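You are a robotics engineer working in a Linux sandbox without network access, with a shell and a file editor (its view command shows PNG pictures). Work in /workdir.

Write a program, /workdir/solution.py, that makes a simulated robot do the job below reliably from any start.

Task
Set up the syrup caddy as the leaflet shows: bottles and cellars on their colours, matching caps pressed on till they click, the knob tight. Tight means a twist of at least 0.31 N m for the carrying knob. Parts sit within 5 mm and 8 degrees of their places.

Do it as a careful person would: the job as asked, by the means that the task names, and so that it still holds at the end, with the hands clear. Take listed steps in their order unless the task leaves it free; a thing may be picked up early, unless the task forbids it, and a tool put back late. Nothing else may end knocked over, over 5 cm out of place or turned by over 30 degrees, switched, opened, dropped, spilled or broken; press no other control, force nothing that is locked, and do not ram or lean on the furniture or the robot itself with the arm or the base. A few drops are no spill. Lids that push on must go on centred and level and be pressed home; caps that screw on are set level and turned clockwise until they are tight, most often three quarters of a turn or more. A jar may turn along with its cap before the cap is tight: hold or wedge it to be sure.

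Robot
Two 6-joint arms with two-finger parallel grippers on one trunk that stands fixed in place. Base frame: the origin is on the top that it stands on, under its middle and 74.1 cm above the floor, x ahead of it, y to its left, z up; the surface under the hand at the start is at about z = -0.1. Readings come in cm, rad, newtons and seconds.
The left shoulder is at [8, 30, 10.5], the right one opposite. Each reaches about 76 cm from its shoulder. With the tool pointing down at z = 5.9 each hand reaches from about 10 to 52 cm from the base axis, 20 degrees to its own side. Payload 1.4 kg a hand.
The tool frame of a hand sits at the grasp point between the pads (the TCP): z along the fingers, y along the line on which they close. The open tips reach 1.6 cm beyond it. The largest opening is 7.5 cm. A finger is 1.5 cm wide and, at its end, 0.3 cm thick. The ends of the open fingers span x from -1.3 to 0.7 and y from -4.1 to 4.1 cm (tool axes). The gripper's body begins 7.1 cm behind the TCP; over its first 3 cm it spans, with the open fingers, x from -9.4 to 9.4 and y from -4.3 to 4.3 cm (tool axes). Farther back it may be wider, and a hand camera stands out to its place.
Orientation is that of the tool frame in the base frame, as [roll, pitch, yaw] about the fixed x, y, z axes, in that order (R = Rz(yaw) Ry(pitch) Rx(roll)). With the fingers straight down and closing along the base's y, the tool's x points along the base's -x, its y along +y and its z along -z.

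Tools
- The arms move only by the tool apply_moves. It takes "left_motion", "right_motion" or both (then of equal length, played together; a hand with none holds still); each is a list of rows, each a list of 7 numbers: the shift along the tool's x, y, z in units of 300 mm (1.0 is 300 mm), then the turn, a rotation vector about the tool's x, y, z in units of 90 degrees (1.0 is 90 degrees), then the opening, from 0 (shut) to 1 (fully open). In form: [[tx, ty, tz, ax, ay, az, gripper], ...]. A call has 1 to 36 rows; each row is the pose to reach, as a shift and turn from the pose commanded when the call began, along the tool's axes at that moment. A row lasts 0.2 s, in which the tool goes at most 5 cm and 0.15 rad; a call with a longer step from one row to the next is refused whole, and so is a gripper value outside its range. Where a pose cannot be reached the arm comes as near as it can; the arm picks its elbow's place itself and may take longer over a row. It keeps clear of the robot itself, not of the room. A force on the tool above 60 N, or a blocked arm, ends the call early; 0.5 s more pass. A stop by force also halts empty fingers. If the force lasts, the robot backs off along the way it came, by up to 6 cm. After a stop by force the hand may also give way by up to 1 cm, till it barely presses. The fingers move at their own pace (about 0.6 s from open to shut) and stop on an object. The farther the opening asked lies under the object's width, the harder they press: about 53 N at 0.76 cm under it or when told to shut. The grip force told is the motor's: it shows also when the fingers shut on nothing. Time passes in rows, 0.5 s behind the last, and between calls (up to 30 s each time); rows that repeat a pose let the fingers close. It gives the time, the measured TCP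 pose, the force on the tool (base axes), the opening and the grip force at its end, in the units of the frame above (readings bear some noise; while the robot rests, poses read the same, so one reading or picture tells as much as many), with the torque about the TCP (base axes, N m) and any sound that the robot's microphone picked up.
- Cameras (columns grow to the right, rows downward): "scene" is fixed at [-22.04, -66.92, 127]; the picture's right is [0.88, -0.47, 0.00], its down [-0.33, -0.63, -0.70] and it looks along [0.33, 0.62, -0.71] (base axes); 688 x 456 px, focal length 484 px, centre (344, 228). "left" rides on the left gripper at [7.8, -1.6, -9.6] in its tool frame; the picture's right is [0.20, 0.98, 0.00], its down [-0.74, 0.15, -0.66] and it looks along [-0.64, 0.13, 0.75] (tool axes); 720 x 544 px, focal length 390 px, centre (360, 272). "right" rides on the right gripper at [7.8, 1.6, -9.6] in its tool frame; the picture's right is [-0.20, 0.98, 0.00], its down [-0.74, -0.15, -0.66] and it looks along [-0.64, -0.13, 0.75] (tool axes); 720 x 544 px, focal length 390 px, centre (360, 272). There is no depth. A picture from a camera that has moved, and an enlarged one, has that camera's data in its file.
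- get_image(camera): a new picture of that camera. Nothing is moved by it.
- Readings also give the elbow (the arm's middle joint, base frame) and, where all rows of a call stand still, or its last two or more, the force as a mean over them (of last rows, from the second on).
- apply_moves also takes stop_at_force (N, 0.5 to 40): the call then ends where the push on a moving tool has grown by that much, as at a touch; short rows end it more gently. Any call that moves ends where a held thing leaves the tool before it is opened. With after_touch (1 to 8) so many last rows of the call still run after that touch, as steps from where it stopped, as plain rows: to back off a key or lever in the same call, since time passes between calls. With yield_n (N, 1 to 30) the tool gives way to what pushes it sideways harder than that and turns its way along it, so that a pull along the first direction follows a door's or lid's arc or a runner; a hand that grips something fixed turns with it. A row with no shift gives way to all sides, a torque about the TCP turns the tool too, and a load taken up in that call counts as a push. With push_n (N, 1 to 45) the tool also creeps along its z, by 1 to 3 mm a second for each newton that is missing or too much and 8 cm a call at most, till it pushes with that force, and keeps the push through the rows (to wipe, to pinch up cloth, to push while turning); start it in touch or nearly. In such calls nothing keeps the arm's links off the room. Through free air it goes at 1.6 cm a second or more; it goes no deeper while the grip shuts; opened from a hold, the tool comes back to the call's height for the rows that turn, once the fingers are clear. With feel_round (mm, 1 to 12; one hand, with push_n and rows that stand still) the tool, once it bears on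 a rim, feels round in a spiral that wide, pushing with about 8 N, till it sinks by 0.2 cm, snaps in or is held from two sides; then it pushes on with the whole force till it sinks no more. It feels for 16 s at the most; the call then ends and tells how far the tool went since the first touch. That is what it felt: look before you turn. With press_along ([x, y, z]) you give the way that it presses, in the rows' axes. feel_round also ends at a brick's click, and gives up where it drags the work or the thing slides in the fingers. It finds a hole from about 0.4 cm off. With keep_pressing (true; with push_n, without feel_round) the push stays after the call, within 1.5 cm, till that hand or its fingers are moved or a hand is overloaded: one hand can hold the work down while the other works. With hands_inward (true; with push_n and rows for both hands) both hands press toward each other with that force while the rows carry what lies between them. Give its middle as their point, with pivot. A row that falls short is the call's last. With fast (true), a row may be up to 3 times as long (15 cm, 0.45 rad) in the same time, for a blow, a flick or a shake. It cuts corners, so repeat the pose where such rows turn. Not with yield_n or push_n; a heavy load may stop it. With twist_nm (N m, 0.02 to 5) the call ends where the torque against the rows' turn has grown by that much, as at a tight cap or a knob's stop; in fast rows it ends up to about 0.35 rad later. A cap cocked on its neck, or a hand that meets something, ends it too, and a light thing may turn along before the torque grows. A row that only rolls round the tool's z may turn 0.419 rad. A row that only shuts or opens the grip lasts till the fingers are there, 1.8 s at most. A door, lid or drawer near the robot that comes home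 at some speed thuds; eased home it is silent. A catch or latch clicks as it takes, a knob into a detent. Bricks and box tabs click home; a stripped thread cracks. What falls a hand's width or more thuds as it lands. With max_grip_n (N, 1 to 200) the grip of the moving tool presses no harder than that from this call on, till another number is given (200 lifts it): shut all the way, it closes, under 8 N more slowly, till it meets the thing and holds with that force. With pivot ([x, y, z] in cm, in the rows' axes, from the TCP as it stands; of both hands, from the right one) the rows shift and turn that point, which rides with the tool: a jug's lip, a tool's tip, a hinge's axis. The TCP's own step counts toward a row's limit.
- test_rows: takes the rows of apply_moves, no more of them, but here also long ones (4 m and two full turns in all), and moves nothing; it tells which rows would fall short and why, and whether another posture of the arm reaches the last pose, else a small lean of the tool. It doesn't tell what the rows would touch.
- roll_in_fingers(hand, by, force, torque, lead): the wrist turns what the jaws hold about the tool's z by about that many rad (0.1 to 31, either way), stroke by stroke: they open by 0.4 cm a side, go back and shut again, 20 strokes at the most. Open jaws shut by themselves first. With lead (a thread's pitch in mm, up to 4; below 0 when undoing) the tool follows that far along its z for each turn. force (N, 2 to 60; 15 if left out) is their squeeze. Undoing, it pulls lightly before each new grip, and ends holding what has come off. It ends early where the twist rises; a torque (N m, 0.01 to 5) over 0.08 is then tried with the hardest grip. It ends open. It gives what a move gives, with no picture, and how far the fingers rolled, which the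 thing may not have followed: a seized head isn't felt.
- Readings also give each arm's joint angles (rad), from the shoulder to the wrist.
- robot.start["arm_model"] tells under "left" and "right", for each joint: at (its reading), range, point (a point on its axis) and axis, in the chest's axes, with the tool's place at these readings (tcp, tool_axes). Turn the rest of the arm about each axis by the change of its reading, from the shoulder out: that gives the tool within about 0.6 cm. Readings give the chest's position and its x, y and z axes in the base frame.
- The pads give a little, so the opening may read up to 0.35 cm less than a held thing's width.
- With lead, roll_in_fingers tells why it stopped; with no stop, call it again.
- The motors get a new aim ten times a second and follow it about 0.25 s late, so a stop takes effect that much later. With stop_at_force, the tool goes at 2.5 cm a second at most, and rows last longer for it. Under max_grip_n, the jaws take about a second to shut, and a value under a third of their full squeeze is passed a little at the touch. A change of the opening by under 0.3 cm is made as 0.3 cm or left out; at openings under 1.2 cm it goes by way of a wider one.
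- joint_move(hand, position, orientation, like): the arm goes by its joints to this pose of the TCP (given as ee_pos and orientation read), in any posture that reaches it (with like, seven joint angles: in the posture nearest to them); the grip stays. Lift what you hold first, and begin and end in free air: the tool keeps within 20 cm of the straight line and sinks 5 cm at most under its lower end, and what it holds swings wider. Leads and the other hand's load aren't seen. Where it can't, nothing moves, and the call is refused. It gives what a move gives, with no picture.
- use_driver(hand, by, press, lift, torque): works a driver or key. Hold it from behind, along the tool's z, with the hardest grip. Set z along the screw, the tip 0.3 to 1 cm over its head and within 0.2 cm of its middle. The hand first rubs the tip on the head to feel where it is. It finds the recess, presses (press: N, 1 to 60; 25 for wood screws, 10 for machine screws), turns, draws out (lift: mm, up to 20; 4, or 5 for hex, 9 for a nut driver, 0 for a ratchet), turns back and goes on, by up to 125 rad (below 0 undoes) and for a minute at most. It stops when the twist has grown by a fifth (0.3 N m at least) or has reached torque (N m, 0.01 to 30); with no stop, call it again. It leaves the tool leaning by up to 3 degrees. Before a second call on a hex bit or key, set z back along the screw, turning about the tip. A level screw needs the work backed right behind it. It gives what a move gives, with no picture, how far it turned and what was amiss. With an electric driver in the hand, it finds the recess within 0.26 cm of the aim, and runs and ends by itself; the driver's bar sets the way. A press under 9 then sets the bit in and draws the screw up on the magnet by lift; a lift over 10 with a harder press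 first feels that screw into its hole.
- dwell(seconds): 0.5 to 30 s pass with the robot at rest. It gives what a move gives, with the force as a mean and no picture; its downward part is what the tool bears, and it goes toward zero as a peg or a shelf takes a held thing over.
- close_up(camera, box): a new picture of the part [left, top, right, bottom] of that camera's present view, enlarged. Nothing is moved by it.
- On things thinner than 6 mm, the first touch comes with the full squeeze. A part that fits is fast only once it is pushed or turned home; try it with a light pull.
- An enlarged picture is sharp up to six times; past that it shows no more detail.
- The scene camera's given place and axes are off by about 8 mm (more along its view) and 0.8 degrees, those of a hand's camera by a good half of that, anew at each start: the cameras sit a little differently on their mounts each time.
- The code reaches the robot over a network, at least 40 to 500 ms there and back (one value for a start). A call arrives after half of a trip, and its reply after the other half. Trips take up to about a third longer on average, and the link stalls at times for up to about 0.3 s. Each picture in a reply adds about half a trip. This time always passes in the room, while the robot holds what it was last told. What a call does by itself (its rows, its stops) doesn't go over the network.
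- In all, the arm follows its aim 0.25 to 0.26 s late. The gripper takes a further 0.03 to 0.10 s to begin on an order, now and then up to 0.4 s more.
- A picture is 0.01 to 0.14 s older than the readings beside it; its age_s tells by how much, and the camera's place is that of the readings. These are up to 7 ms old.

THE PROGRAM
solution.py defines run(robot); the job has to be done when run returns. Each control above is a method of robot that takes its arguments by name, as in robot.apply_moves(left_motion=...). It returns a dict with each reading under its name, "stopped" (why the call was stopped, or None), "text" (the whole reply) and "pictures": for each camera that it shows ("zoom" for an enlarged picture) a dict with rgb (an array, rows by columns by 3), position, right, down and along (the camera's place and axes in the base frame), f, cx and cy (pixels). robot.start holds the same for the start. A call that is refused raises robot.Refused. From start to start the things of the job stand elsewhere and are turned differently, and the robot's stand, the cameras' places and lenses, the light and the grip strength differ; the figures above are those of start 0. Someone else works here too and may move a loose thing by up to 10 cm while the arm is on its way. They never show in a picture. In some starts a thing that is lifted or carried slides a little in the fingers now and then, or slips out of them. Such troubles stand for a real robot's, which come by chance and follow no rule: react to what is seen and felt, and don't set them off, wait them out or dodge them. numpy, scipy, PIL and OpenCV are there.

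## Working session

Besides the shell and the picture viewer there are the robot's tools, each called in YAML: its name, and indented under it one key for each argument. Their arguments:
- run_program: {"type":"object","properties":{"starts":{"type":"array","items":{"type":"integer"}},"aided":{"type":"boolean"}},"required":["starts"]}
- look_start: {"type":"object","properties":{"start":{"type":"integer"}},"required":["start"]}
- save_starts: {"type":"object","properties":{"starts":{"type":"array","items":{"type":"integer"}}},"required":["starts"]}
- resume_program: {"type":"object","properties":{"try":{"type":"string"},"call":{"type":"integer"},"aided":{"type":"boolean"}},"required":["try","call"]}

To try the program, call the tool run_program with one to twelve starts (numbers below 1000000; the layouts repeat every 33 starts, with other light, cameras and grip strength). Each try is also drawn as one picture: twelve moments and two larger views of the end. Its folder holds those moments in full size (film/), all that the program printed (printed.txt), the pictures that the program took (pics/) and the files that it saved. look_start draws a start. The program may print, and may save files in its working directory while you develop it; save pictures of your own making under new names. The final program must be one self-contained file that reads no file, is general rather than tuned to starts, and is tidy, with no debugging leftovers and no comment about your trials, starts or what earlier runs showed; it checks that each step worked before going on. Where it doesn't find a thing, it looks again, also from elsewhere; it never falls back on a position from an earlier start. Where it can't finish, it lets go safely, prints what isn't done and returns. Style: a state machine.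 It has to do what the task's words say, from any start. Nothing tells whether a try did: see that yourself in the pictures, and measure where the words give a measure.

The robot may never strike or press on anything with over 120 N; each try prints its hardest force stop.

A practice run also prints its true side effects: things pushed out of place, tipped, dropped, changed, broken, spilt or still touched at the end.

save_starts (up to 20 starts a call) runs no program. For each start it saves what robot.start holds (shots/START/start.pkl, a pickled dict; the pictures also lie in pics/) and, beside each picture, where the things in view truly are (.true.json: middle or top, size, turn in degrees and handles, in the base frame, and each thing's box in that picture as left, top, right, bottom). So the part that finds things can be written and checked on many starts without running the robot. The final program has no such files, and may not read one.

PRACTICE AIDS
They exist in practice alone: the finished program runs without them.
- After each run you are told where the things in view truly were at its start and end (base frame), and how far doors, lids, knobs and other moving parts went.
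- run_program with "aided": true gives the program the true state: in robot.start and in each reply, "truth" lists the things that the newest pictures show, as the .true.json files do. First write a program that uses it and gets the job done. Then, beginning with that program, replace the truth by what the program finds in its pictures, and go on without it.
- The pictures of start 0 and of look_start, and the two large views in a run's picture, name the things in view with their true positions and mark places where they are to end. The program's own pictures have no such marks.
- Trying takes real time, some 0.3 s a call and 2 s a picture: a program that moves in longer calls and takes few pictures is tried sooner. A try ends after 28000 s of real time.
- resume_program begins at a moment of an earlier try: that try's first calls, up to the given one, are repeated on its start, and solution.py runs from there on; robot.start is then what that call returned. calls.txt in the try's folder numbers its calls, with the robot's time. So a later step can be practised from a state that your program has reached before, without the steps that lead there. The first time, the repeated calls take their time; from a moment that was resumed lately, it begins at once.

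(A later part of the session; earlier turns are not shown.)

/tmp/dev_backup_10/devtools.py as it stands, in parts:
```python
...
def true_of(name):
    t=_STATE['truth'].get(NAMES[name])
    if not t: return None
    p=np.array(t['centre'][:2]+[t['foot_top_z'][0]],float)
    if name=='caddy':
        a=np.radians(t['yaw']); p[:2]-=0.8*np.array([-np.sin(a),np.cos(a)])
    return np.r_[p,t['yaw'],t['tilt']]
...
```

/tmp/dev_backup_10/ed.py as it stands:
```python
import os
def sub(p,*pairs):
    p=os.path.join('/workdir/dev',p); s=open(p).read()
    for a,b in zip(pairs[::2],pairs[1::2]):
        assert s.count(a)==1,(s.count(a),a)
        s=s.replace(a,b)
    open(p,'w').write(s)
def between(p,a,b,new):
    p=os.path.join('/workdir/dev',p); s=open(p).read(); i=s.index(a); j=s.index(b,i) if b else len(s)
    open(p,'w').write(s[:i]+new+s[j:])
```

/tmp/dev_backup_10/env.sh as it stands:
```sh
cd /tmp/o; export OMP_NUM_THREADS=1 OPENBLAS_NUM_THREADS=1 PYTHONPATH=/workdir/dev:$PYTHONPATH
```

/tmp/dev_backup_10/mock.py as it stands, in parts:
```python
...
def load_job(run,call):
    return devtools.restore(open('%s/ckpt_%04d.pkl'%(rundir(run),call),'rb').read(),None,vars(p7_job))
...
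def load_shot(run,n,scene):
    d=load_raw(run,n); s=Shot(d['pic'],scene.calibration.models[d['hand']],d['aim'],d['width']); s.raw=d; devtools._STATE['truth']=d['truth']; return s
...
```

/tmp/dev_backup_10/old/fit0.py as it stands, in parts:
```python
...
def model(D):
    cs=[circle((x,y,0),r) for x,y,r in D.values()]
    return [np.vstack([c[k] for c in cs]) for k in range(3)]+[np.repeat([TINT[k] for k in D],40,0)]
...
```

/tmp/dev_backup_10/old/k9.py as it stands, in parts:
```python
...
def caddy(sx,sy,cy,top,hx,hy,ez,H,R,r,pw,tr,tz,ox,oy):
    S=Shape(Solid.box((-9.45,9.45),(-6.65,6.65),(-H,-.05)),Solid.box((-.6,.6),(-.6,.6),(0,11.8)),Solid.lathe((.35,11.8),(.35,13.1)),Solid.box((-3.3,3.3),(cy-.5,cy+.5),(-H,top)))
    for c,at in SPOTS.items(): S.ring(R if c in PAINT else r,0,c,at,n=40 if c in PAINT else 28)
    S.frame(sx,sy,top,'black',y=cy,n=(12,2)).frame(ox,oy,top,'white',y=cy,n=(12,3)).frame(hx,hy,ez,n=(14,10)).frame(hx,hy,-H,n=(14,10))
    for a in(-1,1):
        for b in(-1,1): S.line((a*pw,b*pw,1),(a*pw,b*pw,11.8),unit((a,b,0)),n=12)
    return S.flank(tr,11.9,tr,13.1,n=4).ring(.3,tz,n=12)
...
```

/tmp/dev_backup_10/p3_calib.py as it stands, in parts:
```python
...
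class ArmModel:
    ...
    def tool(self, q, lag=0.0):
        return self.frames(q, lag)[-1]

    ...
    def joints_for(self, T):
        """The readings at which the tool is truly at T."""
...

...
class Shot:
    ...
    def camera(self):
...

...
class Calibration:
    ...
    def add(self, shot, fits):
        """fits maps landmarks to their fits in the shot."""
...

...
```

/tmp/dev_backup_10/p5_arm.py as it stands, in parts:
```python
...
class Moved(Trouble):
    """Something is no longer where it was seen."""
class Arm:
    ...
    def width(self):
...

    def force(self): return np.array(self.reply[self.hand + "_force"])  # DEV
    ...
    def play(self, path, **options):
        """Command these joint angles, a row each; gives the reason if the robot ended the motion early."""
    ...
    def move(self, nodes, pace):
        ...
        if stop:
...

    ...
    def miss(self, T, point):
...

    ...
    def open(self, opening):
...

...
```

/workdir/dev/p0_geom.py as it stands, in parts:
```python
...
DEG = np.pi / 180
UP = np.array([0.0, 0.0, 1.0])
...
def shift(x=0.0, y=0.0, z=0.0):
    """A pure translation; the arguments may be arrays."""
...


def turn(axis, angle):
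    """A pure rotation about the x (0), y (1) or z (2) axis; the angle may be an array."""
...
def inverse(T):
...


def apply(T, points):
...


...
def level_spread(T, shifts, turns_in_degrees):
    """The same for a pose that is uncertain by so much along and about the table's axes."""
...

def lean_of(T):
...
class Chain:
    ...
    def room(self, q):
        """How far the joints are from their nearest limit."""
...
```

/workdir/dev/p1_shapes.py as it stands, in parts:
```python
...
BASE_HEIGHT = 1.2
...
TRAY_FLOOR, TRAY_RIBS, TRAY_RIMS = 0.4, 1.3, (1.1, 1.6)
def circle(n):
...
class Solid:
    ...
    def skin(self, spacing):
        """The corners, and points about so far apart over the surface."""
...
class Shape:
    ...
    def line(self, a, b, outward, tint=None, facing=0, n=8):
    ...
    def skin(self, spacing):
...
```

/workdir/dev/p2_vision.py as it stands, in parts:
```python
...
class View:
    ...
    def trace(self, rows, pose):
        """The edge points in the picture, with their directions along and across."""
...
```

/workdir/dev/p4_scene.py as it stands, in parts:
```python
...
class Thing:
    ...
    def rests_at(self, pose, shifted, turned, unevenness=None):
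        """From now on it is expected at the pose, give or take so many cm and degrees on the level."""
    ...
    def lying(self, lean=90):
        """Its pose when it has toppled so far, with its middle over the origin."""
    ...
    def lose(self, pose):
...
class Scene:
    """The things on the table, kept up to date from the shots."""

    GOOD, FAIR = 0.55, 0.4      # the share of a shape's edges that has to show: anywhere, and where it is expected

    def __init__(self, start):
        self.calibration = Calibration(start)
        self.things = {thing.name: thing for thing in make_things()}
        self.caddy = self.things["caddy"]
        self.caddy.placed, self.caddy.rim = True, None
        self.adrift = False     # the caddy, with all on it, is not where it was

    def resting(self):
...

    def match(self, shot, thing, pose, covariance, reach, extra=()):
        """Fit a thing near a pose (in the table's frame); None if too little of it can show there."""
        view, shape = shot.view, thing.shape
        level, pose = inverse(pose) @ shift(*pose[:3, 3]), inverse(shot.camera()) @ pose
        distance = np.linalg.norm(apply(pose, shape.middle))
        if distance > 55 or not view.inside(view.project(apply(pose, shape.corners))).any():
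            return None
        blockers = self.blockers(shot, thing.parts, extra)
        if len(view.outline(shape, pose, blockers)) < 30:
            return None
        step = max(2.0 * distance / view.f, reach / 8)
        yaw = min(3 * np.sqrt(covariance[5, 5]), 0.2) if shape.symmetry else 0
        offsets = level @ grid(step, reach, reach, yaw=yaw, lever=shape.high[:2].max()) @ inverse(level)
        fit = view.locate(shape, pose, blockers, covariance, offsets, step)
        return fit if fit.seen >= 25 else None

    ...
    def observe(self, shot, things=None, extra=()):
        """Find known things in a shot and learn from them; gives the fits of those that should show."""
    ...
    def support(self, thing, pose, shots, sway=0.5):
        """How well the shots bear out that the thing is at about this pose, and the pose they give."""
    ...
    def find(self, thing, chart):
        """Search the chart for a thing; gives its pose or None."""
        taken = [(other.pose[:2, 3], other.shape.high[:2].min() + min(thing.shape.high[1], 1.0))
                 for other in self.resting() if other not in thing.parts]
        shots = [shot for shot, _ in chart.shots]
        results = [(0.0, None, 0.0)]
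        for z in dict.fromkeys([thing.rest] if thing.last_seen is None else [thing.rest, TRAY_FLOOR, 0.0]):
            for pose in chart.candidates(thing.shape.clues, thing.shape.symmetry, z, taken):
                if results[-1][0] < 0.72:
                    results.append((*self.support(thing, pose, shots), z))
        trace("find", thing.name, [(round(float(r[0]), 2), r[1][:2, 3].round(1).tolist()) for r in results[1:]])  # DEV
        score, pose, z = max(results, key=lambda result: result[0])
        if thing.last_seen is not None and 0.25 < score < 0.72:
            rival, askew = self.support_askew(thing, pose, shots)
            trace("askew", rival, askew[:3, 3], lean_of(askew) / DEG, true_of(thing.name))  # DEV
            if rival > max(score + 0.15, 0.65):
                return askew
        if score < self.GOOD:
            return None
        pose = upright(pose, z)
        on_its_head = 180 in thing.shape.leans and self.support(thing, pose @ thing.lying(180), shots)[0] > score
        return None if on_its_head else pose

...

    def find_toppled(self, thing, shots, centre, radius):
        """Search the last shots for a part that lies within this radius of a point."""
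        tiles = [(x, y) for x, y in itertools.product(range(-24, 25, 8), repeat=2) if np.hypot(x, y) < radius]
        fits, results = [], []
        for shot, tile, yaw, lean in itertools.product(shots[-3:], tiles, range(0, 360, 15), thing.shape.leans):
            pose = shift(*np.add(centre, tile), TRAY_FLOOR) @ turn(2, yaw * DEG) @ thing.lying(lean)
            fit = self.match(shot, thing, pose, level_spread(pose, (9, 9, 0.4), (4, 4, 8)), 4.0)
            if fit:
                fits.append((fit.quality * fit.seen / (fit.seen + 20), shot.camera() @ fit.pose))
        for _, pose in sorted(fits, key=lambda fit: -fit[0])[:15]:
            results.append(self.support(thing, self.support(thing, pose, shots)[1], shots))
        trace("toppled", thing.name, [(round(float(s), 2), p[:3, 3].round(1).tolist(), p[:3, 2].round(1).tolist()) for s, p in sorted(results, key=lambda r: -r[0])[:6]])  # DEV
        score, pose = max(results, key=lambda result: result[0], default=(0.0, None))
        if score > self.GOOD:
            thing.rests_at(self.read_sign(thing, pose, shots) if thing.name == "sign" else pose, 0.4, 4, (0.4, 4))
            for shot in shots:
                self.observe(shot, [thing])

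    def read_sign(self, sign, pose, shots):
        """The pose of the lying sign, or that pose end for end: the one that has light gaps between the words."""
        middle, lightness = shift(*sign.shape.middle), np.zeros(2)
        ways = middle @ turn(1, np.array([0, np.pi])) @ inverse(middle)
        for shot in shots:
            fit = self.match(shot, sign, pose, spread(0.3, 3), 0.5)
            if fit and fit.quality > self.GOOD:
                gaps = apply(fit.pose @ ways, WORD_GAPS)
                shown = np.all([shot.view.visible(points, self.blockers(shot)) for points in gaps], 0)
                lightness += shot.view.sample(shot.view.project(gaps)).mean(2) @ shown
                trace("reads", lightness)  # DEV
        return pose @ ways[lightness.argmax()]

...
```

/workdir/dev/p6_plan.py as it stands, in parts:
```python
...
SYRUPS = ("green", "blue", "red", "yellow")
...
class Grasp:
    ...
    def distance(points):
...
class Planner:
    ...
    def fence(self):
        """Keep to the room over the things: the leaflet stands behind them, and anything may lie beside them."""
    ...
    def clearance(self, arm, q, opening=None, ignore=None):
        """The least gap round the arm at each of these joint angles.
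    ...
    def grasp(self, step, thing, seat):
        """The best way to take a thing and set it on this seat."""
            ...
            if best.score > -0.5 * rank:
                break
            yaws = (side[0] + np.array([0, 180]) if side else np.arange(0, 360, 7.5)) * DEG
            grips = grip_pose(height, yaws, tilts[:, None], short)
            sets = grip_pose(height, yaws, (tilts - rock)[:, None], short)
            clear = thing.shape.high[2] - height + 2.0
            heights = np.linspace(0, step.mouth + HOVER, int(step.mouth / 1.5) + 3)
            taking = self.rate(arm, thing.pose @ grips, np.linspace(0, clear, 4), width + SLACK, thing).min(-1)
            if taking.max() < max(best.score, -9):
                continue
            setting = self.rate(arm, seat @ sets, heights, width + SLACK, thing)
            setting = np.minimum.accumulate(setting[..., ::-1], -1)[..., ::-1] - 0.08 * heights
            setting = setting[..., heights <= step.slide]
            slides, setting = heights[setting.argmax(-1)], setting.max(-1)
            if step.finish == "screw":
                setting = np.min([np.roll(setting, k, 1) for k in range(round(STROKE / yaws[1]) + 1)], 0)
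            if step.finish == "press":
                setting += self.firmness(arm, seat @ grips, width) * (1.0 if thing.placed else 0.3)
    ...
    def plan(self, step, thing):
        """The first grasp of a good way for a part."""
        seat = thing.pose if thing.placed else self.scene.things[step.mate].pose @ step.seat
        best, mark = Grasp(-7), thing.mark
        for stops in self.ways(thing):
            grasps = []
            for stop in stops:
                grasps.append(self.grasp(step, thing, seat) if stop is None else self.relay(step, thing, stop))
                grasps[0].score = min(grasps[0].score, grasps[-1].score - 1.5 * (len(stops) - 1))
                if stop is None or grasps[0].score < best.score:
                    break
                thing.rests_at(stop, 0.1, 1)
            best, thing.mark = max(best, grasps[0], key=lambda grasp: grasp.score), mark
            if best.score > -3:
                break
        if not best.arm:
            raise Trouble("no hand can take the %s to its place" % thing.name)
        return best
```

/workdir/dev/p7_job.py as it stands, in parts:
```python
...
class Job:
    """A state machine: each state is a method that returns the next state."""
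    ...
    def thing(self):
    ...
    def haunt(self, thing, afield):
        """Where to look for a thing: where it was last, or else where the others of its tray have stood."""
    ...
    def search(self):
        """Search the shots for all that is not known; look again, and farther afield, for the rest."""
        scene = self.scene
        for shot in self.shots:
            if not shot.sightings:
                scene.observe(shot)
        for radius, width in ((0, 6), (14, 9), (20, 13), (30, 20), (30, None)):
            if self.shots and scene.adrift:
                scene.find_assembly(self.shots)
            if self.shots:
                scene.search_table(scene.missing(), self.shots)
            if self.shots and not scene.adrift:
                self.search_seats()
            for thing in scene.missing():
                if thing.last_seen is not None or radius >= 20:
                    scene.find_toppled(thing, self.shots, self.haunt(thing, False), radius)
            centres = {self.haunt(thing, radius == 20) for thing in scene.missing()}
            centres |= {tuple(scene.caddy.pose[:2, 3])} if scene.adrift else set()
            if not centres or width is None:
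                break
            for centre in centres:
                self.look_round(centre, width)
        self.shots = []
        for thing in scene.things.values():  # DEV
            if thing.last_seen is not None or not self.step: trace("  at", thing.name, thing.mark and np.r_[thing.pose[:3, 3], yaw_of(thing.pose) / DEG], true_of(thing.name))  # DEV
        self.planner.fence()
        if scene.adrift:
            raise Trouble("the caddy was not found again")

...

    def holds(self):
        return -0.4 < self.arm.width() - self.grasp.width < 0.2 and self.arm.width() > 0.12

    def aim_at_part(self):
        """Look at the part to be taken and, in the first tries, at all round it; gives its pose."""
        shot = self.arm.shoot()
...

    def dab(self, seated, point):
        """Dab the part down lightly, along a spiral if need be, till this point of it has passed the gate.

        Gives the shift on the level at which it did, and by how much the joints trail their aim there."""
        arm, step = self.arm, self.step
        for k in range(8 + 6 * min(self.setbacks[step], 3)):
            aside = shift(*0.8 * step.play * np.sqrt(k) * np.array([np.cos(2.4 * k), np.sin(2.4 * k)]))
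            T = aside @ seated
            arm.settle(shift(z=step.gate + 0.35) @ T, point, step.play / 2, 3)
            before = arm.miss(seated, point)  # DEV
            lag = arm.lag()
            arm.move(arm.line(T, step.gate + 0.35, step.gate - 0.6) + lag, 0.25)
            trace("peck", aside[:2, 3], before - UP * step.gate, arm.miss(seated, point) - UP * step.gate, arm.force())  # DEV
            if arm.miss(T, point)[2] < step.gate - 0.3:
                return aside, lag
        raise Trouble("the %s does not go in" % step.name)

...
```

```bash
cd /workdir/runs; for d in 03[7-9]_* 04[0-9]_* 05[0-9]_*; do grep -H -A3 "\] toppled" $d/trace.txt 2>/dev/null | grep -E "toppled .*\(|  at " | sed 's/\/trace.txt.//' | cut -c1-190; done | head -50; cat ../dev/x_topple.py
```

```text
037_start100[651|1363|307] toppled green cap [(0.83, [29.5, 17.4, 2.3], [0.5, -0.5, -0.7]), (0.83, [29.5, 17.4, 2.3], [0.5, -0.5, -0.7]), (0.83, [29.4, 17.4, 2.4], [0.5, -0.5, -0.7]), (0.82,
037_start100[651|1363|308]   at green cap [29.39 17.38  2.39 49.56] [ 29.8  16.5  -1.6 105.  133. ]
037_start100[651|1363|308]   at green bottle [18.26 10.09  0.9  26.01] [  27.5    8.5    0.  -121.     0. ]
037_start100[731|1540|380] toppled green cap [(0.64, [33.9, 14.4, 2.4], [-0.6, 0.4, -0.7]), (0.64, [33.9, 14.4, 2.4], [-0.6, 0.4, -0.7]), (0.63, [33.9, 14.4, 2.5], [-0.6, 0.4, -0.7]), (0.63,
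037_start100[731|1540|381]   at green cap [  33.97   14.39    2.36 -120.61] [  32.7   15.    -1.6 -178.   133. ]
037_start100[731|1540|381]   at green bottle [18.26 10.09  0.9  26.01] [27.4 16.1 -0.8 26.  91. ]
037_start100[811|1722|439] toppled green cap [(0.35, [29.5, 15.1, 1.8], [-0.3, 1.0, -0.1]), (0.25, [27.6, 18.0, 2.5], [0.3, -1.0, 0.1]), (0.18, [27.7, 16.4, 2.2], [0.3, -0.9, 0.1]), (0.12, [
037_start100[818|1760|492] toppled green cap [(0.25, [26.6, 17.9, 2.2], [0.3, -0.9, 0.0]), (0.17, [26.0, 17.6, 2.6], [0.4, -0.9, 0.0]), (0.13, [27.3, 16.5, 2.4], [0.3, -0.9, -0.0]), (0.0, [3
037_start100[825|1805|540] toppled green cap [(0.0, [40.6, 31.5, 2.8], [-0.7, -0.1, -0.7]), (0.0, [-3.4, 23.0, 2.3], [-0.4, 0.9, -0.0]), (0.0, [13.9, 32.6, 3.1], [0.7, 0.0, -0.7]), (0.0, [7.
037_start100[833|1853|611] toppled green cap [(0.38, [27.6, 14.9, 2.4], [-0.3, 1.0, -0.0]), (0.37, [26.3, 17.9, 2.4], [0.3, -1.0, -0.0]), (0.32, [26.5, 18.0, 2.5], [0.3, -1.0, -0.0]), (0.0, 
037_start100[833|1853|611]   at green cap None [  17.9   10.2    1.2 -108.     0. ]
037_start100[833|1853|611]   at green bottle [18.26 10.09  0.9  26.01] [26.8 16.1 -0.8 22.  91. ]
037_start100[840|1901|639] toppled green cap [(0.24, [27.8, 14.9, 2.4], [-0.4, 0.9, 0.0]), (0.19, [28.3, 16.7, 2.8], [-0.7, -0.1, -0.7]), (0.13, [27.4, 17.8, 2.9], [-0.5, -0.5, -0.7]), (0.06
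037_start100[847|1946|698] toppled green cap [(0.24, [28.2, 14.1, 1.4], [-0.1, 1.0, -0.2]), (0.23, [30.0, 16.7, 2.7], [-0.7, -0.3, -0.7]), (0.18, [27.2, 16.4, 2.4], [-0.3, 1.0, -0.0]), (0.17
037_start100[854|1991|749] toppled green cap [(0.23, [27.9, 13.5, 2.4], [-0.3, 0.9, 0.0]), (0.11, [24.1, 13.2, 2.0], [1.0, 0.2, -0.0]), (0.09, [23.8, 15.2, 2.4], [0.9, 0.5, -0.0]), (0.0, [7.
037_start100[860|2036|816] toppled green cap [(0.0, [38.8, -8.8, 3.0], [-0.7, -0.2, -0.7]), (0.0, [38.8, -8.8, 3.0], [-0.7, -0.2, -0.7]), (0.0, [45.8, 1.2, 3.3], [-0.7, -0.0, -0.7]), (0.0, [
037_start100[860|2036|816]   at green cap None [  17.9   10.2    1.2 -108.     0. ]
037_start100[860|2036|816]   at green bottle [18.26 10.09  0.9  26.01] [26.8 16.1 -0.8 22.  91. ]
037_start100[867|2080|844] toppled green cap [(0.38, [28.6, 15.1, 2.2], [-0.3, 1.0, -0.1]), (0.27, [27.1, 18.1, 2.6], [0.3, -0.9, -0.0]), (0.23, [28.5, 15.5, 2.3], [-0.3, 1.0, -0.1]), (0.14,
037_start100[875|2127|896] toppled green cap [(0.4, [28.0, 15.1, 2.5], [-0.3, 1.0, -0.0]), (0.32, [26.8, 18.2, 1.9], [0.3, -1.0, -0.0]), (0.31, [27.0, 18.3, 2.1], [0.3, -1.0, -0.1]), (0.17, 
037_start100[882|2175|937] toppled green cap [(0.12, [30.5, 17.1, 2.2], [-0.9, -0.3, -0.0]), (0.11, [27.0, 16.8, 2.7], [-0.6, 0.3, -0.8]), (0.11, [28.5, 16.0, 3.1], [-0.3, 0.6, -0.7]), (0.09
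037_start100[888|2219|1010] toppled green cap [(0.12, [26.6, 15.4, 1.5], [-0.9, -0.3, -0.1]), (0.0, [15.1, -0.9, 2.4], [0.5, -0.9, -0.1]), (0.0, [46.4, -0.7, 2.8], [-0.7, 0.0, -0.7]), (0.0, 
037_start100[888|2219|1010]   at green cap None [  17.9   10.2    1.2 -108.     0. ]
037_start100[888|2219|1010]   at green bottle [18.26 10.09  0.9  26.01] [26.8 16.1 -0.8 22.  91. ]
037_start100[895|2263|1037] toppled green cap [(0.15, [30.9, 16.4, 2.3], [-0.7, -0.2, -0.7]), (0.14, [29.0, 15.0, 1.9], [-0.5, 0.9, 0.1]), (0.14, [27.2, 14.9, 2.8], [-0.3, 0.7, -0.6]), (0.14
037_start100[902|2308|1094] toppled green cap [(0.34, [27.6, 14.9, 2.5], [-0.3, 1.0, -0.0]), (0.33, [27.6, 14.9, 2.5], [-0.3, 1.0, -0.0]), (0.29, [26.5, 17.9, 2.3], [0.3, -0.9, -0.0]), (0.23
037_start100[908|2349|1137] toppled green cap [(0.01, [16.3, 12.9, 3.1], [0.3, 0.7, -0.7]), (0.0, [17.6, 12.0, 3.0], [-0.1, 0.7, -0.7]), (0.0, [14.5, 36.8, 3.0], [0.7, 0.2, -0.7]), (0.0, [45
037_start100[916|2402|1186] toppled green cap [(0.0, [44.8, -1.0, 2.4], [0.9, 0.5, 0.1]), (0.0, [41.6, 21.0, 2.8], [-0.8, -0.0, -0.6]), (0.0, [18.3, -2.9, 2.6], [0.3, -0.7, -0.6]), (0.0, [46
037_start100[916|2402|1186]   at green cap None [  17.9   10.2    1.2 -108.     0. ]
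037_start100[916|2402|1186]   at green bottle [18.26 10.09  0.9  26.01] [26.8 16.1 -0.8 22.  91. ]
037_start100[923|2448|1214] toppled green cap [(0.26, [27.3, 15.2, 2.7], [-0.3, 1.0, 0.1]), (0.17, [26.8, 16.4, 2.5], [0.3, -1.0, -0.0]), (0.16, [26.8, 16.5, 2.5], [0.3, -0.9, -0.0]), (0.16,
037_start100[931|2493|1269] toppled green cap [(0.33, [28.7, 14.9, 1.9], [-0.3, 1.0, -0.1]), (0.33, [28.5, 14.8, 2.0], [-0.3, 1.0, -0.1]), (0.28, [26.3, 17.7, 2.4], [0.3, -1.0, 0.1]), (0.21,
037_start100[938|2542|1309] toppled green cap [(0.02, [19.9, 13.0, 2.8], [-0.5, 0.6, -0.7]), (0.01, [20.4, 13.0, 3.2], [-0.2, 0.7, -0.6]), (0.0, [44.3, 27.9, 3.0], [-1.0, -0.1, -0.1]), (0.0,
037_start100[946|2591|1373] toppled green cap [(0.0, [13.3, 23.6, 3.4], [0.7, 0.0, -0.7]), (0.0, [11.1, 25.5, 2.9], [0.8, -0.1, -0.6]), (0.0, [11.5, 24.2, 3.3], [0.8, 0.0, -0.6]), (0.0, [7.0
037_start100[946|2591|1373]   at green cap None [  17.9   10.2    1.2 -108.     0. ]
037_start100[946|2591|1373]   at green bottle [18.26 10.09  0.9  26.01] [26.8 16.1 -0.8 22.  91. ]
037_start114[84|228|61] toppled short spacer [(0.42, [34.0, 15.3, 1.9], [-0.1, 1.0, -0.0]), (0.37, [33.6, 18.1, 2.2], [0.1, -1.0, 0.0]), (0.37, [37.6, 6.4, 1.4], [-0.5, -0.8, -0.0]), (0.34, 
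037_start114[91|261|91] toppled short spacer [(0.55, [35.5, 0.2, 1.2], [0.7, 0.7, -0.2]), (0.38, [34.5, 15.3, 1.8], [-0.0, 1.0, -0.1]), (0.38, [35.3, 0.3, 1.4], [0.6, 0.7, -0.2]), (0.35, [26
037_start114[100|314|113] toppled short spacer [(0.4, [62.6, -5.6, 1.3], [-1.0, -0.1, 0.3]), (0.39, [62.3, -6.1, 1.5], [-1.0, -0.1, 0.3]), (0.38, [61.1, -4.4, 1.7], [-0.6, -0.8, 0.2]), (0.36
037_start114[107|352|154] toppled short spacer [(0.54, [55.7, 18.3, 2.1], [-0.1, -1.0, 0.1]), (0.53, [53.9, 18.4, 1.9], [-0.1, -1.0, 0.1]), (0.5, [62.9, 13.0, 1.9], [0.1, 1.0, -0.1]), (0.44,
037_start114[107|352|154]   at short spacer None [  36.2    5.7    0.9 -126.     0. ]
037_start114[115|407|168] toppled short spacer [(0.32, [36.1, 4.3, 1.9], [0.5, 0.8, 0.0]), (0.31, [36.8, 12.3, 1.6], [-0.9, 0.4, -0.1]), (0.31, [35.4, -1.3, 1.7], [0.9, -0.3, -0.0]), (0.3, [
037_start114[121|435|199] toppled short spacer [(0.37, [53.6, 3.5, 1.7], [-0.1, -1.0, 0.1]), (0.37, [37.5, 4.6, 1.8], [-0.9, 0.3, 0.0]), (0.33, [37.3, 4.5, 1.8], [-1.0, 0.3, 0.0]), (0.32, [4
037_start114[128|481|224] toppled short spacer [(0.49, [64.0, -7.4, 1.6], [-1.0, -0.2, 0.2]), (0.48, [38.9, -20.0, 1.4], [1.0, 0.1, 0.1]), (0.47, [63.9, -7.9, 1.7], [-1.0, -0.0, 0.2]), (0.47
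037_start114[135|522|268] toppled short spacer [(0.39, [53.4, 18.5, 1.4], [-0.2, -1.0, 0.1]), (0.39, [34.9, 18.6, 1.9], [0.1, -1.0, 0.1]), (0.37, [34.8, 15.6, 2.0], [-0.0, 1.0, -0.1]), (0.36
037_start114[135|522|268]   at short spacer None [  36.2    5.7    0.9 -126.     0. ]
037_start114[142|568|285] toppled short spacer [(0.46, [27.8, 0.7, 1.9], [1.0, 0.2, 0.0]), (0.43, [39.2, 11.1, 1.7], [1.0, 0.2, -0.0]), (0.37, [45.4, 9.7, 1.7], [-1.0, -0.2, -0.1]), (0.36, [
037_start114[148|596|316] toppled short spacer [(0.47, [29.0, -11.9, 1.8], [-0.1, 1.0, -0.0]), (0.42, [54.2, -1.9, 1.8], [0.2, -1.0, -0.1]), (0.36, [39.8, -0.6, 1.9], [0.2, -1.0, -0.2]), (0.
037_start114[157|649|340] toppled short spacer [(0.53, [63.4, -6.3, 1.5], [-1.0, -0.2, 0.2]), (0.52, [63.4, -6.3, 1.5], [-1.0, -0.2, 0.2]), (0.51, [63.3, -6.3, 1.5], [-1.0, -0.2, 0.2]), (0.5
037_start114[165|693|381] toppled short spacer [(0.45, [58.4, 24.2, 1.6], [-0.1, 1.0, 0.0]), (0.44, [53.0, -10.3, 3.0], [-0.2, -1.0, 0.2]), (0.42, [53.2, 13.1, 1.7], [0.2, 1.0, -0.1]), (0.41

# practice only: knock parts over by letting go of them while tilted
TOPPLE=dict(TOPPLE_LIST)
_line_up=Job.line_up
def line_up(self):
    if self.step.name in TOPPLE:
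        heading,height,tilt,*off=TOPPLE.pop(self.step.name); off=np.array(off or (0,0)); arm=self.arm; best=None
        for dh in (0,30,-30,60,-60,90,-90,120,-120,150,-150,180):
            R=turn(2,(heading+dh)*DEG)@turn(1,-tilt*DEG)@turn(2,-(heading+dh)*DEG)
            for spin in range(0,360,15):
                T=shift(*self.spot[:2,3]+off,height)@R@turn(2,spin*DEG)@shift(*-self.thing.shape.middle)@inverse(arm.load_pose); q=arm.model.joints_for(T)
                if arm.model.room(q)>.05 and self.planner.clearance(arm,q)>.7 and self.planner.try_travel(arm,q):
                    trace('TOPPLING',heading+dh); load=arm.load; arm.open(7.0); arm.play([arm.aim]*4); arm.load=load; arm.news+='left the tool'; raise Moved('dropped for practice')
        trace('could not topple')
    return _line_up(self)
Job.line_up=line_up
```

```bash
cd /workdir/dev; python - <<'E'
from ed import *
between('p4_scene.py','    def find_toppled(','    def read_sign(','''    def sweep(self, thing, shots, centre, radius, leans, height, sway):
        """Search the last shots for a part that leans by one of these angles, on the level round the centre.

        It may be off by this height, and by a sway of so many degrees. Gives the best score and its pose."""
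        tiles = [(x, y, 0) for x, y in itertools.product(range(-24, 25, 8), repeat=2) if np.hypot(x, y) < radius]
        counts = [24 if thing.shape.symmetry else 1 + int(23 * np.sin(lean * DEG)) for lean in leans]
        turns = [turn(2, 2 * np.pi * k / n) @ thing.lying(lean) for lean, n in zip(leans, counts) for k in range(n)]
        fits, results = [], [(0.0, None)]
        for shot, tile, turned in itertools.product(shots[-3:], tiles, turns):
            pose = shift(*np.add(centre, tile)) @ turned
            fit = self.match(shot, thing, pose, level_spread(pose, (9, 9, height), (sway, sway, 8)), 4.0)
            if fit:
                fits.append((fit.quality * fit.seen / (fit.seen + 20), shot.camera() @ fit.pose))
        for _, pose in sorted(fits, key=lambda fit: -fit[0])[:15]:
            results.append(self.support(thing, self.support(thing, pose, shots, sway / 3)[1], shots))
        trace("sweep", thing.name, [(round(float(s), 2), p[:3, 3].round(1).tolist(), p[:3, 2].round(1).tolist()) for s, p in sorted(results[1:], key=lambda r: -r[0])[:6]])  # DEV
        return max(results, key=lambda result: result[0])

    def find_fallen(self, thing, shots, centre, radius, least):
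        """Search for a part that fell within this radius of a point: it may have toppled, or be caught on the caddy."""
        score, pose = self.sweep(thing, shots, (*centre, TRAY_FLOOR), radius, thing.shape.leans, 0.4, 4)
        plate, post = self.things["guide plate"], self.caddy.pose[:2, 3]
        if score < self.SURE and thing.shape.leans and not self.adrift and np.linalg.norm(post - centre) < radius + 4:
            deck = plate.pose[2, 3] if plate.placed else BASE_HEIGHT
            leans = np.arange(0, max(thing.shape.leans) + 10, 22.5)
            rival, caught = self.sweep(thing, shots, (*post, deck), 12, leans, 1.5, 9)
            if rival > score + 0.05:
                score, pose = rival, caught
        if score > least:
            thing.rests_at(self.read_sign(thing, pose, shots) if thing.name == "sign" else pose, 0.4, 4, (0.4, 4))
            for shot in shots:
                self.observe(shot, [thing])

''')
sub('p4_scene.py','''    GOOD, FAIR = 0.55, 0.4      # the share of a shape's edges that has to show: anywhere, and where it is expected
''','''    # The share of a shape's edges that has to show: to end a search, anywhere, and where it is expected.
    SURE, GOOD, FAIR = 0.72, 0.55, 0.4
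''','if results[-1][0] < 0.72:','if results[-1][0] < self.SURE:','0.25 < score < 0.72','0.25 < score < self.SURE')
E
cat > /tmp/o/a1.py <<'E'
from mock import *
job,_=load_job('53:231',130); sc=job.scene; th=sc.things['white cellar']
for ns in ((39,40,41),(39,40,41,42,43,44)):
    shots=[load_shot('53:231',n,sc) for n in ns]
    for s in shots[-3:]: sc.observe(s)
    t=time.time(); th.mark=None; sc.find_fallen(th,shots,th.last_seen[:2,3],14,.65)
    print(time.time()-t, th.mark and (th.pose[:3,3],lean_of(th.pose)/DEG,apply(th.pose,th.shape.middle)),true_of(th.name))
    if th.mark:
        job.planner.fence()
        try: g=job.planner.plan(job.step,th); print(g.note,(th.pose@g.taking)[2,:3])
        except Trouble as e: print(e)
    th.mark=None
E
. env.sh; python a1.py
```

```text
[130|303|20] sweep white cellar [(0.44, [30.7, -2.5, 1.5], [0.5, 0.9, -0.1]), (0.44, [27.9, -12.5, 2.2], [-0.4, 0.9, 0.3]), (0.39, [32.2, -2.8, 1.7], [0.3, 1.0, 0.0]), (0.39, [35.0, -18.6, 1.9], [-0.1, 1.0, -0.1]), (0.37, [37.9, -7.2, 1.8], [0.1, -1.0, 0.1]), (0.37, [21.2, -1.2, 1.8], [0.4, -0.9, -0.1])]
[130|303|78] sweep white cellar [(0.82, [28.1, -3.6, 3.8], [-0.2, 0.4, 0.9]), (0.64, [27.3, -13.4, 4.0], [-0.4, 0.9, 0.3]), (0.55, [21.6, -3.4, 7.2], [-0.4, 0.9, 0.2]), (0.52, [26.3, 2.0, 4.9], [-0.0, 0.7, 0.7]), (0.5, [21.6, -3.1, 6.2], [-0.4, 0.9, 0.2]), (0.49, [29.3, 5.3, 4.9], [-0.1, -0.1, 1.0])]
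78.20585250854492 (array([28.11, -3.69,  3.83]), np.float64(28.423944594240897), array([27.33, -2.12,  7.07])) [  27.2   -2.1    2.7 -112.    29. ]
left rank 1 score -1.19 tilt 4 take -0.11 set -0.47 slide 0.0 [-0.54 -0.02 -0.84]
[130|303|83] renewed guide plate [ 0.16 -0.2  -0.  ] 0.79
[130|303|105] sweep white cellar [(0.65, [34.4, 0.9, 1.8], [0.2, 1.0, 0.0]), (0.6, [23.2, -2.2, 2.4], [0.4, -0.9, -0.1]), (0.55, [30.2, -7.8, 1.8], [0.1, -1.0, -0.1]), (0.54, [31.4, -7.8, 1.9], [0.1, -1.0, -0.1]), (0.54, [31.1, -7.8, 1.9], [0.1, -1.0, -0.1]), (0.53, [32.3, -7.7, 1.9], [0.1, -1.0, -0.1])]
[130|303|166] sweep white cellar [(0.79, [24.1, 4.8, 1.6], [-0.0, -0.0, 1.0]), (0.59, [18.2, 13.0, 4.4], [0.4, -0.8, 0.5]), (0.56, [21.7, -4.6, 9.9], [0.4, -0.8, -0.4]), (0.56, [31.0, 7.5, 4.8], [0.1, 0.5, 0.9]), (0.51, [23.0, -1.3, 7.0], [-0.9, -0.4, 0.0]), (0.5, [19.3, 0.9, 4.7], [0.3, -0.6, 0.8])]
83.31019496917725 (array([24.38,  5.03,  1.36]), np.float64(3.919773613200114), array([24.24,  4.82,  5.04])) [  27.2   -2.1    2.7 -112.    29. ]
right rank 0 score -1.18 tilt 0 take -0.41 set -0.60 slide 0.0 [-0.06 -0.03 -1.  ]
```

```bash
cd /workdir/dev; python - <<'E'
from ed import *
sub('p4_scene.py','''            if fit:
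                fits.append((fit.quality * fit.seen''','''            if fit and fit.quality > 0.25 and not self.clashes(thing, shot.camera() @ fit.pose):
                fits.append((fit.quality * fit.seen''','''    def match(self, shot''','''    def clashes(self, thing, pose):
        """Whether a part at this pose would be well inside another one; the plate with its holes does not count."""
        core = apply(pose, 0.7 * thing.shape.skin(1.1) + 0.3 * thing.shape.middle)
        return any((other.shape.distance(apply(inverse(other.pose), core)) < 0).mean() > 0.1
                   for other in self.resting() if other.name != "guide plate")

    def match(self, shot''')
sub('p6_plan.py','''            if taking.max() < max(best.score, -9):
''','''            taking -= 20 * np.maximum(np.abs((thing.pose @ grips)[..., 2, 1]) - 0.12, 0)    # the pads close level
            if taking.max() < max(best.score, -9):
''','''        if not best.arm:
            raise Trouble''','''        if not best.arm:
            thing.lose(thing.pose)
            raise Trouble''','''"""The first grasp of a good way for a part."""''','''"""The first grasp of a good way for a part. If there is none, the part has to be looked for anew."""''')
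sub('p7_job.py','''                    scene.find_toppled(thing, self.shots, self.haunt(thing, False), radius)
''','''                    least = np.interp(radius, (14, 30), (0.67, scene.GOOD))
                    scene.find_fallen(thing, self.shots, self.haunt(thing, False), radius, least)
''','''    def holds(self):
        return -0.4 < self.arm.width() - self.grasp.width < 0.2 and self.arm.width() > 0.12
''','''    def holds(self):
        """Whether the fingers are on the part. One that is carried may have slid to where it is narrower."""
        least = max(self.grasp.width - (0.8 if self.arm.load else 0.4), 0.12)
        return least < self.arm.width() < self.grasp.width + 0.2
''','''            lag = arm.lag()
            arm.move(arm.line(T, step.gate + 0.35, step.gate - 0.6) + lag, 0.25)
            trace("peck", aside[:2, 3], before - UP * step.gate, arm.miss(seated, point) - UP * step.gate, arm.force())  # DEV
            if arm.miss(T, point)[2] < step.gate - 0.3:
                return aside, lag
''','''            if self.passes(T, point):
                return aside, arm.aim - arm.model.joints_for(shift(z=step.gate - 0.6) @ T)
''','''            before = arm.miss(seated, point)  # DEV
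''','','''    def dab(self, seated, point):''','''    def passes(self, T, point):
        """Lower the part at this pose, deeper if that leaves doubt; whether this point of it gets through the gate."""
        arm, gate, lag = self.arm, self.step.gate, self.arm.lag()
        before = arm.miss(T, point)  # DEV
        arm.move(arm.line(T, gate + 0.35, gate - 0.6) + lag, 0.25)
        trace("peck", (T - self.target)[:2, 3], before - UP * gate, arm.miss(T, point) - UP * gate, arm.force())  # DEV
        depth = gate - arm.miss(T, point)[2]
        if gate < 2 or not 0.2 < depth < 0.5:
            return depth > 0.3
        arm.move(arm.line(T, gate - 0.6, gate - 1.1) + lag, 0.25)
        trace("deeper", depth, gate - arm.miss(T, point)[2], arm.force())  # DEV
        return gate - arm.miss(T, point)[2] > depth + 0.25

    def dab(self, seated, point):''')
E
. env.sh; python a1.py; grep -n "lose(" /workdir/dev/p*.py
```

```text
[130|303|19] sweep white cellar [(0.49, [25.2, -19.4, 1.9], [-0.1, 1.0, -0.1]), (0.44, [27.9, -12.5, 2.2], [-0.4, 0.9, 0.3]), (0.39, [35.0, -18.6, 1.9], [-0.1, 1.0, -0.1]), (0.37, [37.9, -7.2, 1.8], [0.1, -1.0, 0.1]), (0.32, [27.6, 3.0, 1.9], [0.7, 0.7, 0.1]), (0.32, [35.0, -0.5, 2.2], [-0.9, -0.5, 0.0])]
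[130|303|76] sweep white cellar [(0.82, [28.1, -3.6, 3.8], [-0.2, 0.4, 0.9]), (0.64, [27.3, -13.4, 4.0], [-0.4, 0.9, 0.3]), (0.55, [21.6, -3.4, 7.2], [-0.4, 0.9, 0.2]), (0.52, [26.3, 2.0, 4.9], [-0.0, 0.7, 0.7]), (0.5, [21.6, -3.1, 6.2], [-0.4, 0.9, 0.2]), (0.49, [29.3, 5.3, 4.9], [-0.1, -0.1, 1.0])]
75.48504424095154 (array([28.11, -3.69,  3.83]), np.float64(28.423944594240897), array([27.33, -2.12,  7.07])) [  27.2   -2.1    2.7 -112.    29. ]
left rank 1 score -1.19 tilt 4 take -0.11 set -0.47 slide 0.0 [-0.54 -0.02 -0.84]
[130|303|80] renewed guide plate [ 0.16 -0.2  -0.  ] 0.79
[130|303|102] sweep white cellar [(0.65, [34.4, 0.9, 1.8], [0.2, 1.0, 0.0]), (0.6, [23.2, -2.2, 2.4], [0.4, -0.9, -0.1]), (0.55, [30.2, -7.8, 1.8], [0.1, -1.0, -0.1]), (0.54, [31.4, -7.8, 1.9], [0.1, -1.0, -0.1]), (0.54, [31.1, -7.8, 1.9], [0.1, -1.0, -0.1]), (0.53, [32.3, -7.7, 1.9], [0.1, -1.0, -0.1])]
[130|303|163] sweep white cellar [(0.59, [18.2, 13.0, 4.4], [0.4, -0.8, 0.5]), (0.56, [21.7, -4.6, 9.9], [0.4, -0.8, -0.4]), (0.56, [31.0, 7.5, 4.8], [0.1, 0.5, 0.9]), (0.51, [23.0, -1.3, 7.0], [-0.9, -0.4, 0.0]), (0.5, [19.3, 0.9, 4.7], [0.3, -0.6, 0.8]), (0.47, [20.4, 3.2, 6.0], [0.3, -0.6, 0.8])]
83.67384362220764 (array([34.35,  0.92,  1.8 ]), np.float64(89.38071702146989), array([35.2 ,  4.51,  1.84])) [  27.2   -2.1    2.7 -112.    29. ]
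no hand can take the white cellar to its place
/workdir/dev/p4_scene.py:36:    def lose(self, pose):
/workdir/dev/p4_scene.py:232:            thing.lose(thing.pose)
/workdir/dev/p6_plan.py:465:            thing.lose(thing.pose)
/workdir/dev/p7_job.py:220:            thing.lose(pose)
/workdir/dev/p7_job.py:493:                thing.lose(thing.pose)
/workdir/dev/p7_job.py:501:                thing.lose(thing.pose)
/workdir/dev/p7_job.py:524:                arm.load.lose(arm.tool() @ arm.load_pose)
```

```bash
cd /workdir/dev; python build.py dev "stop=long spacer" resume 53:231 126
```

```text
try 053_start231 call 126
2523 lines
```

resume_program:
  try: "053_start231"
  call: 126
  aided: true

```text
start 231: the program ran to its end; ended at 314 s after 12 calls; force stops 0; side effects: none; picture: runs/054_start231/film.png
truly, at the start (base frame, cm): syrup caddy base middle [25.6, 1.6, 7.2], turned 27.0 degrees; maple syrup bottle middle [45.4, 19.2, 5.1], turned -89.0 degrees; cherry syrup bottle middle [45.1, 33.2, 5.1], turned -89.0 degrees; blueberry syrup bottle middle [45.2, 26.2, 5.1], turned -89.0 degrees; apple syrup bottle middle [38.9, 29.5, 5.1], turned -89.0 degrees; small salt cellar middle [25.0, 35.2, 4.0], turned -60.0 degrees; small pepper cellar middle [38.5, 35.6, 4.0], turned -45.0 degrees; guide plate middle [43.3, -23.8, 2.8], turned -86.0 degrees; long spacer middle [29.2, -15.9, 3.4], turned -150.0 degrees; hotcake sign middle [26.4, -29.6, 4.1], turned -86.0 degrees; yellow pour cap middle [33.1, 32.9, 2.0], turned -89.0 degrees; red pour cap middle [33.4, 18.9, 2.0], turned -89.0 degrees; blue pour cap middle [25.3, 24.9, 2.0], turned 60.0 degrees; green pour cap middle [24.7, 18.2, 2.0], turned 149.0 degrees; carrying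 knob middle [32.5, -31.1, 2.3], turned -86.0 degrees; grey drying tray middle [36.2, 26.0, 0.5], turned -89.0 degrees
truly, at the end (base frame, cm): syrup caddy base middle [25.6, 1.6, 7.2], turned 27.0 degrees; maple syrup bottle middle [45.4, 19.2, 5.1], turned -89.0 degrees; blueberry syrup bottle middle [45.2, 26.2, 5.1], turned -89.0 degrees; apple syrup bottle middle [38.9, 29.5, 5.1], turned -89.0 degrees; small salt cellar middle [27.5, -2.6, 4.8], turned -108.0 degrees; small pepper cellar middle [24.1, 4.6, 4.8], turned -168.0 degrees; guide plate middle [25.9, 0.9, 5.3], turned 27.0 degrees; long spacer middle [29.2, -15.9, 3.4], turned -150.0 degrees; hotcake sign middle [26.4, -29.6, 4.1], turned -86.0 degrees; red pour cap middle [33.4, 18.9, 2.0], turned -89.0 degrees; blue pour cap middle [25.3, 24.9, 2.0], turned 60.0 degrees; green pour cap middle [24.7, 18.2, 2.0], turned 149.0 degrees; carrying knob middle [32.5, -31.1, 2.3], turned -86.0 degrees; teal t-shirt middle [29.9, -48.3, 2.1], its own corners (two of the hem, then the upper outer ends) [[27.5, -43.4, 0.2], [30.5, -48.7, 0.1], [23.8, -51.8, 0.0], [41.3, -43.7, 0.1]], the middle of its top edge [33.6, -52.8, 0.1], 22% lying open; brown drying tray middle [36.5, -24.3, 0.7], turned -86.0 degrees; grey drying tray middle [36.2, 26.0, 0.5], turned -89.0 degrees
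```

```bash
cd /workdir/dev; grep -E "in hand|peck|deeper|check|TROUBLE" ../runs/054_start231/trace.txt | cut -c1-220; python build.py dev "stop=long spacer" resume 53:231 130
```

```text
[128|301|1] in hand (84, 0.43, array([ 0.21, -0.08,  0.17,  0.99, -0.74,  0.04])) (90, 1.14, array([ 0.02, -0.06,  1.62,  1.2 , -0.82,  0.06])) [  27.8   -3.1    3.9 -108.     2. ]
[131|305|1] in hand (93, 1.06, array([-0.01,  0.  ,  0.01,  0.  , -0.02, -0.19])) (94, 1.05, array([-0.02,  0.01,  0.03,  0.03,  0.02, -0.02])) [  27.7   -2.5    4.9 -108.     1. ]
[134|310|2] peck [0. 0.] [-0.02 -0.03  0.38] [-0.06  0.1  -0.53] [ 0.4 -2.7  0.3]
[137|314|2] ===== check white cellar
[138|314|2] check (117, 1.0042735042735043, 0) [-0.13  0.16  0.02] 0.17 [  27.5   -2.6    1.1 -108.     0. ] [25.96  0.89 -0.1  27.    0.  ]
try 053_start231 call 130
2523 lines
```

resume_program:
  try: "053_start231"
  call: 130
  aided: true

```text
start 231: the program ran to its end; ended at 389 s after 28 calls; force stops 0; side effects: none; picture: runs/055_start231/film.png
truly, at the start (base frame, cm): syrup caddy base middle [25.6, 1.6, 7.2], turned 27.0 degrees; maple syrup bottle middle [45.4, 19.2, 5.1], turned -89.0 degrees; cherry syrup bottle middle [45.1, 33.2, 5.1], turned -89.0 degrees; blueberry syrup bottle middle [45.2, 26.2, 5.1], turned -89.0 degrees; apple syrup bottle middle [38.9, 29.5, 5.1], turned -89.0 degrees; small salt cellar middle [25.0, 35.2, 4.0], turned -60.0 degrees; small pepper cellar middle [38.5, 35.6, 4.0], turned -45.0 degrees; guide plate middle [43.3, -23.8, 2.8], turned -86.0 degrees; long spacer middle [29.2, -15.9, 3.4], turned -150.0 degrees; hotcake sign middle [26.4, -29.6, 4.1], turned -86.0 degrees; yellow pour cap middle [33.1, 32.9, 2.0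], turned -89.0 degrees; red pour cap middle [33.4, 18.9, 2.0], turned -89.0 degrees; blue pour cap middle [25.3, 24.9, 2.0], turned 60.0 degrees; green pour cap middle [24.7, 18.2, 2.0], turned 149.0 degrees; carrying knob middle [32.5, -31.1, 2.3], turned -86.0 degrees; grey drying tray middle [36.2, 26.0, 0.5], turned -89.0 degrees
truly, at the end (base frame, cm): syrup caddy base middle [25.6, 1.6, 7.2], turned 27.0 degrees; maple syrup bottle middle [45.4, 19.2, 5.1], turned -89.0 degrees; blueberry syrup bottle middle [45.2, 26.2, 5.1], turned -89.0 degrees; apple syrup bottle middle [38.9, 29.5, 5.1], turned -89.0 degrees; small salt cellar middle [27.6, -2.7, 4.8], turned -80.0 degrees; small pepper cellar middle [24.1, 4.6, 4.8], turned -168.0 degrees; guide plate middle [25.9, 0.9, 5.3], turned 27.0 degrees; long spacer middle [29.2, -15.9, 3.4], turned -150.0 degrees; hotcake sign middle [26.4, -29.6, 4.1], turned -86.0 degrees; yellow pour cap middle [33.1, 32.9, 2.0], turned -89.0 degrees; red pour cap middle [33.4, 18.9, 2.0], turned -89.0 degrees; blue pour cap middle [25.3, 24.9, 2.0], turned 60.0 degrees; green pour cap middle [24.7, 18.2, 2.0], turned 149.0 degrees; carrying knob middle [32.5, -31.1, 2.3], turned -86.0 degrees; teal t-shirt middle [29.9, -48.3, 2.1], its own corners (two of the hem, then the upper outer ends) [[27.5, -43.4, 0.2], [30.5, -48.7, 0.1], [23.8, -51.8, 0.0], [41.3, -43.7, 0.1]], the middle of its top edge [33.6, -52.8, 0.1], 22% lying open; brown drying tray middle [36.5, -24.3, 0.7], turned -86.0 degrees
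```

```bash
cd /workdir/dev; cat > x_drop.py <<'E'

# practice only: let go of parts over the caddy, a little beside their seats
_line_up=Job.line_up
DROPS=None
def line_up(self):
    global DROPS
    if DROPS is None:
        seed=int(abs(self.scene.caddy.pose[0,3])*1000); r=np.random.default_rng(seed)
        names=[r.choice(['black cellar','white cellar']),r.choice(['long spacer','knob']),r.choice(SYRUPS)+' bottle',r.choice(SYRUPS)+' cap','sign']
        DROPS={str(n):r.uniform(.5,2.5)*circle(36)[r.integers(36)]+UP*r.uniform(0,2) for n in names}; trace('DROPS',DROPS)
    out=_line_up(self)
    if self.step.name in DROPS:
        arm=self.arm; off=DROPS.pop(self.step.name)
        for k in (1,-1,.5,-.5,.2):
            q=arm.model.joints_for(shift(k*off[0],k*off[1],off[2])@arm.model.tool(arm.aim))
            if self.planner.clearance(arm,q)>.3 and arm.model.room(q)>.03: arm.move([q],1.0); break
        trace('DROPPING',k*off); load=arm.load; arm.open(self.grasp.width+1); arm.play([arm.aim]*4); arm.load=load; arm.news+='left the tool'; raise Moved('dropped %s for practice'%self.step.name)
    return out
Job.line_up=line_up
E
python build.py dev x_drop.py
```

```text
2541 lines
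```

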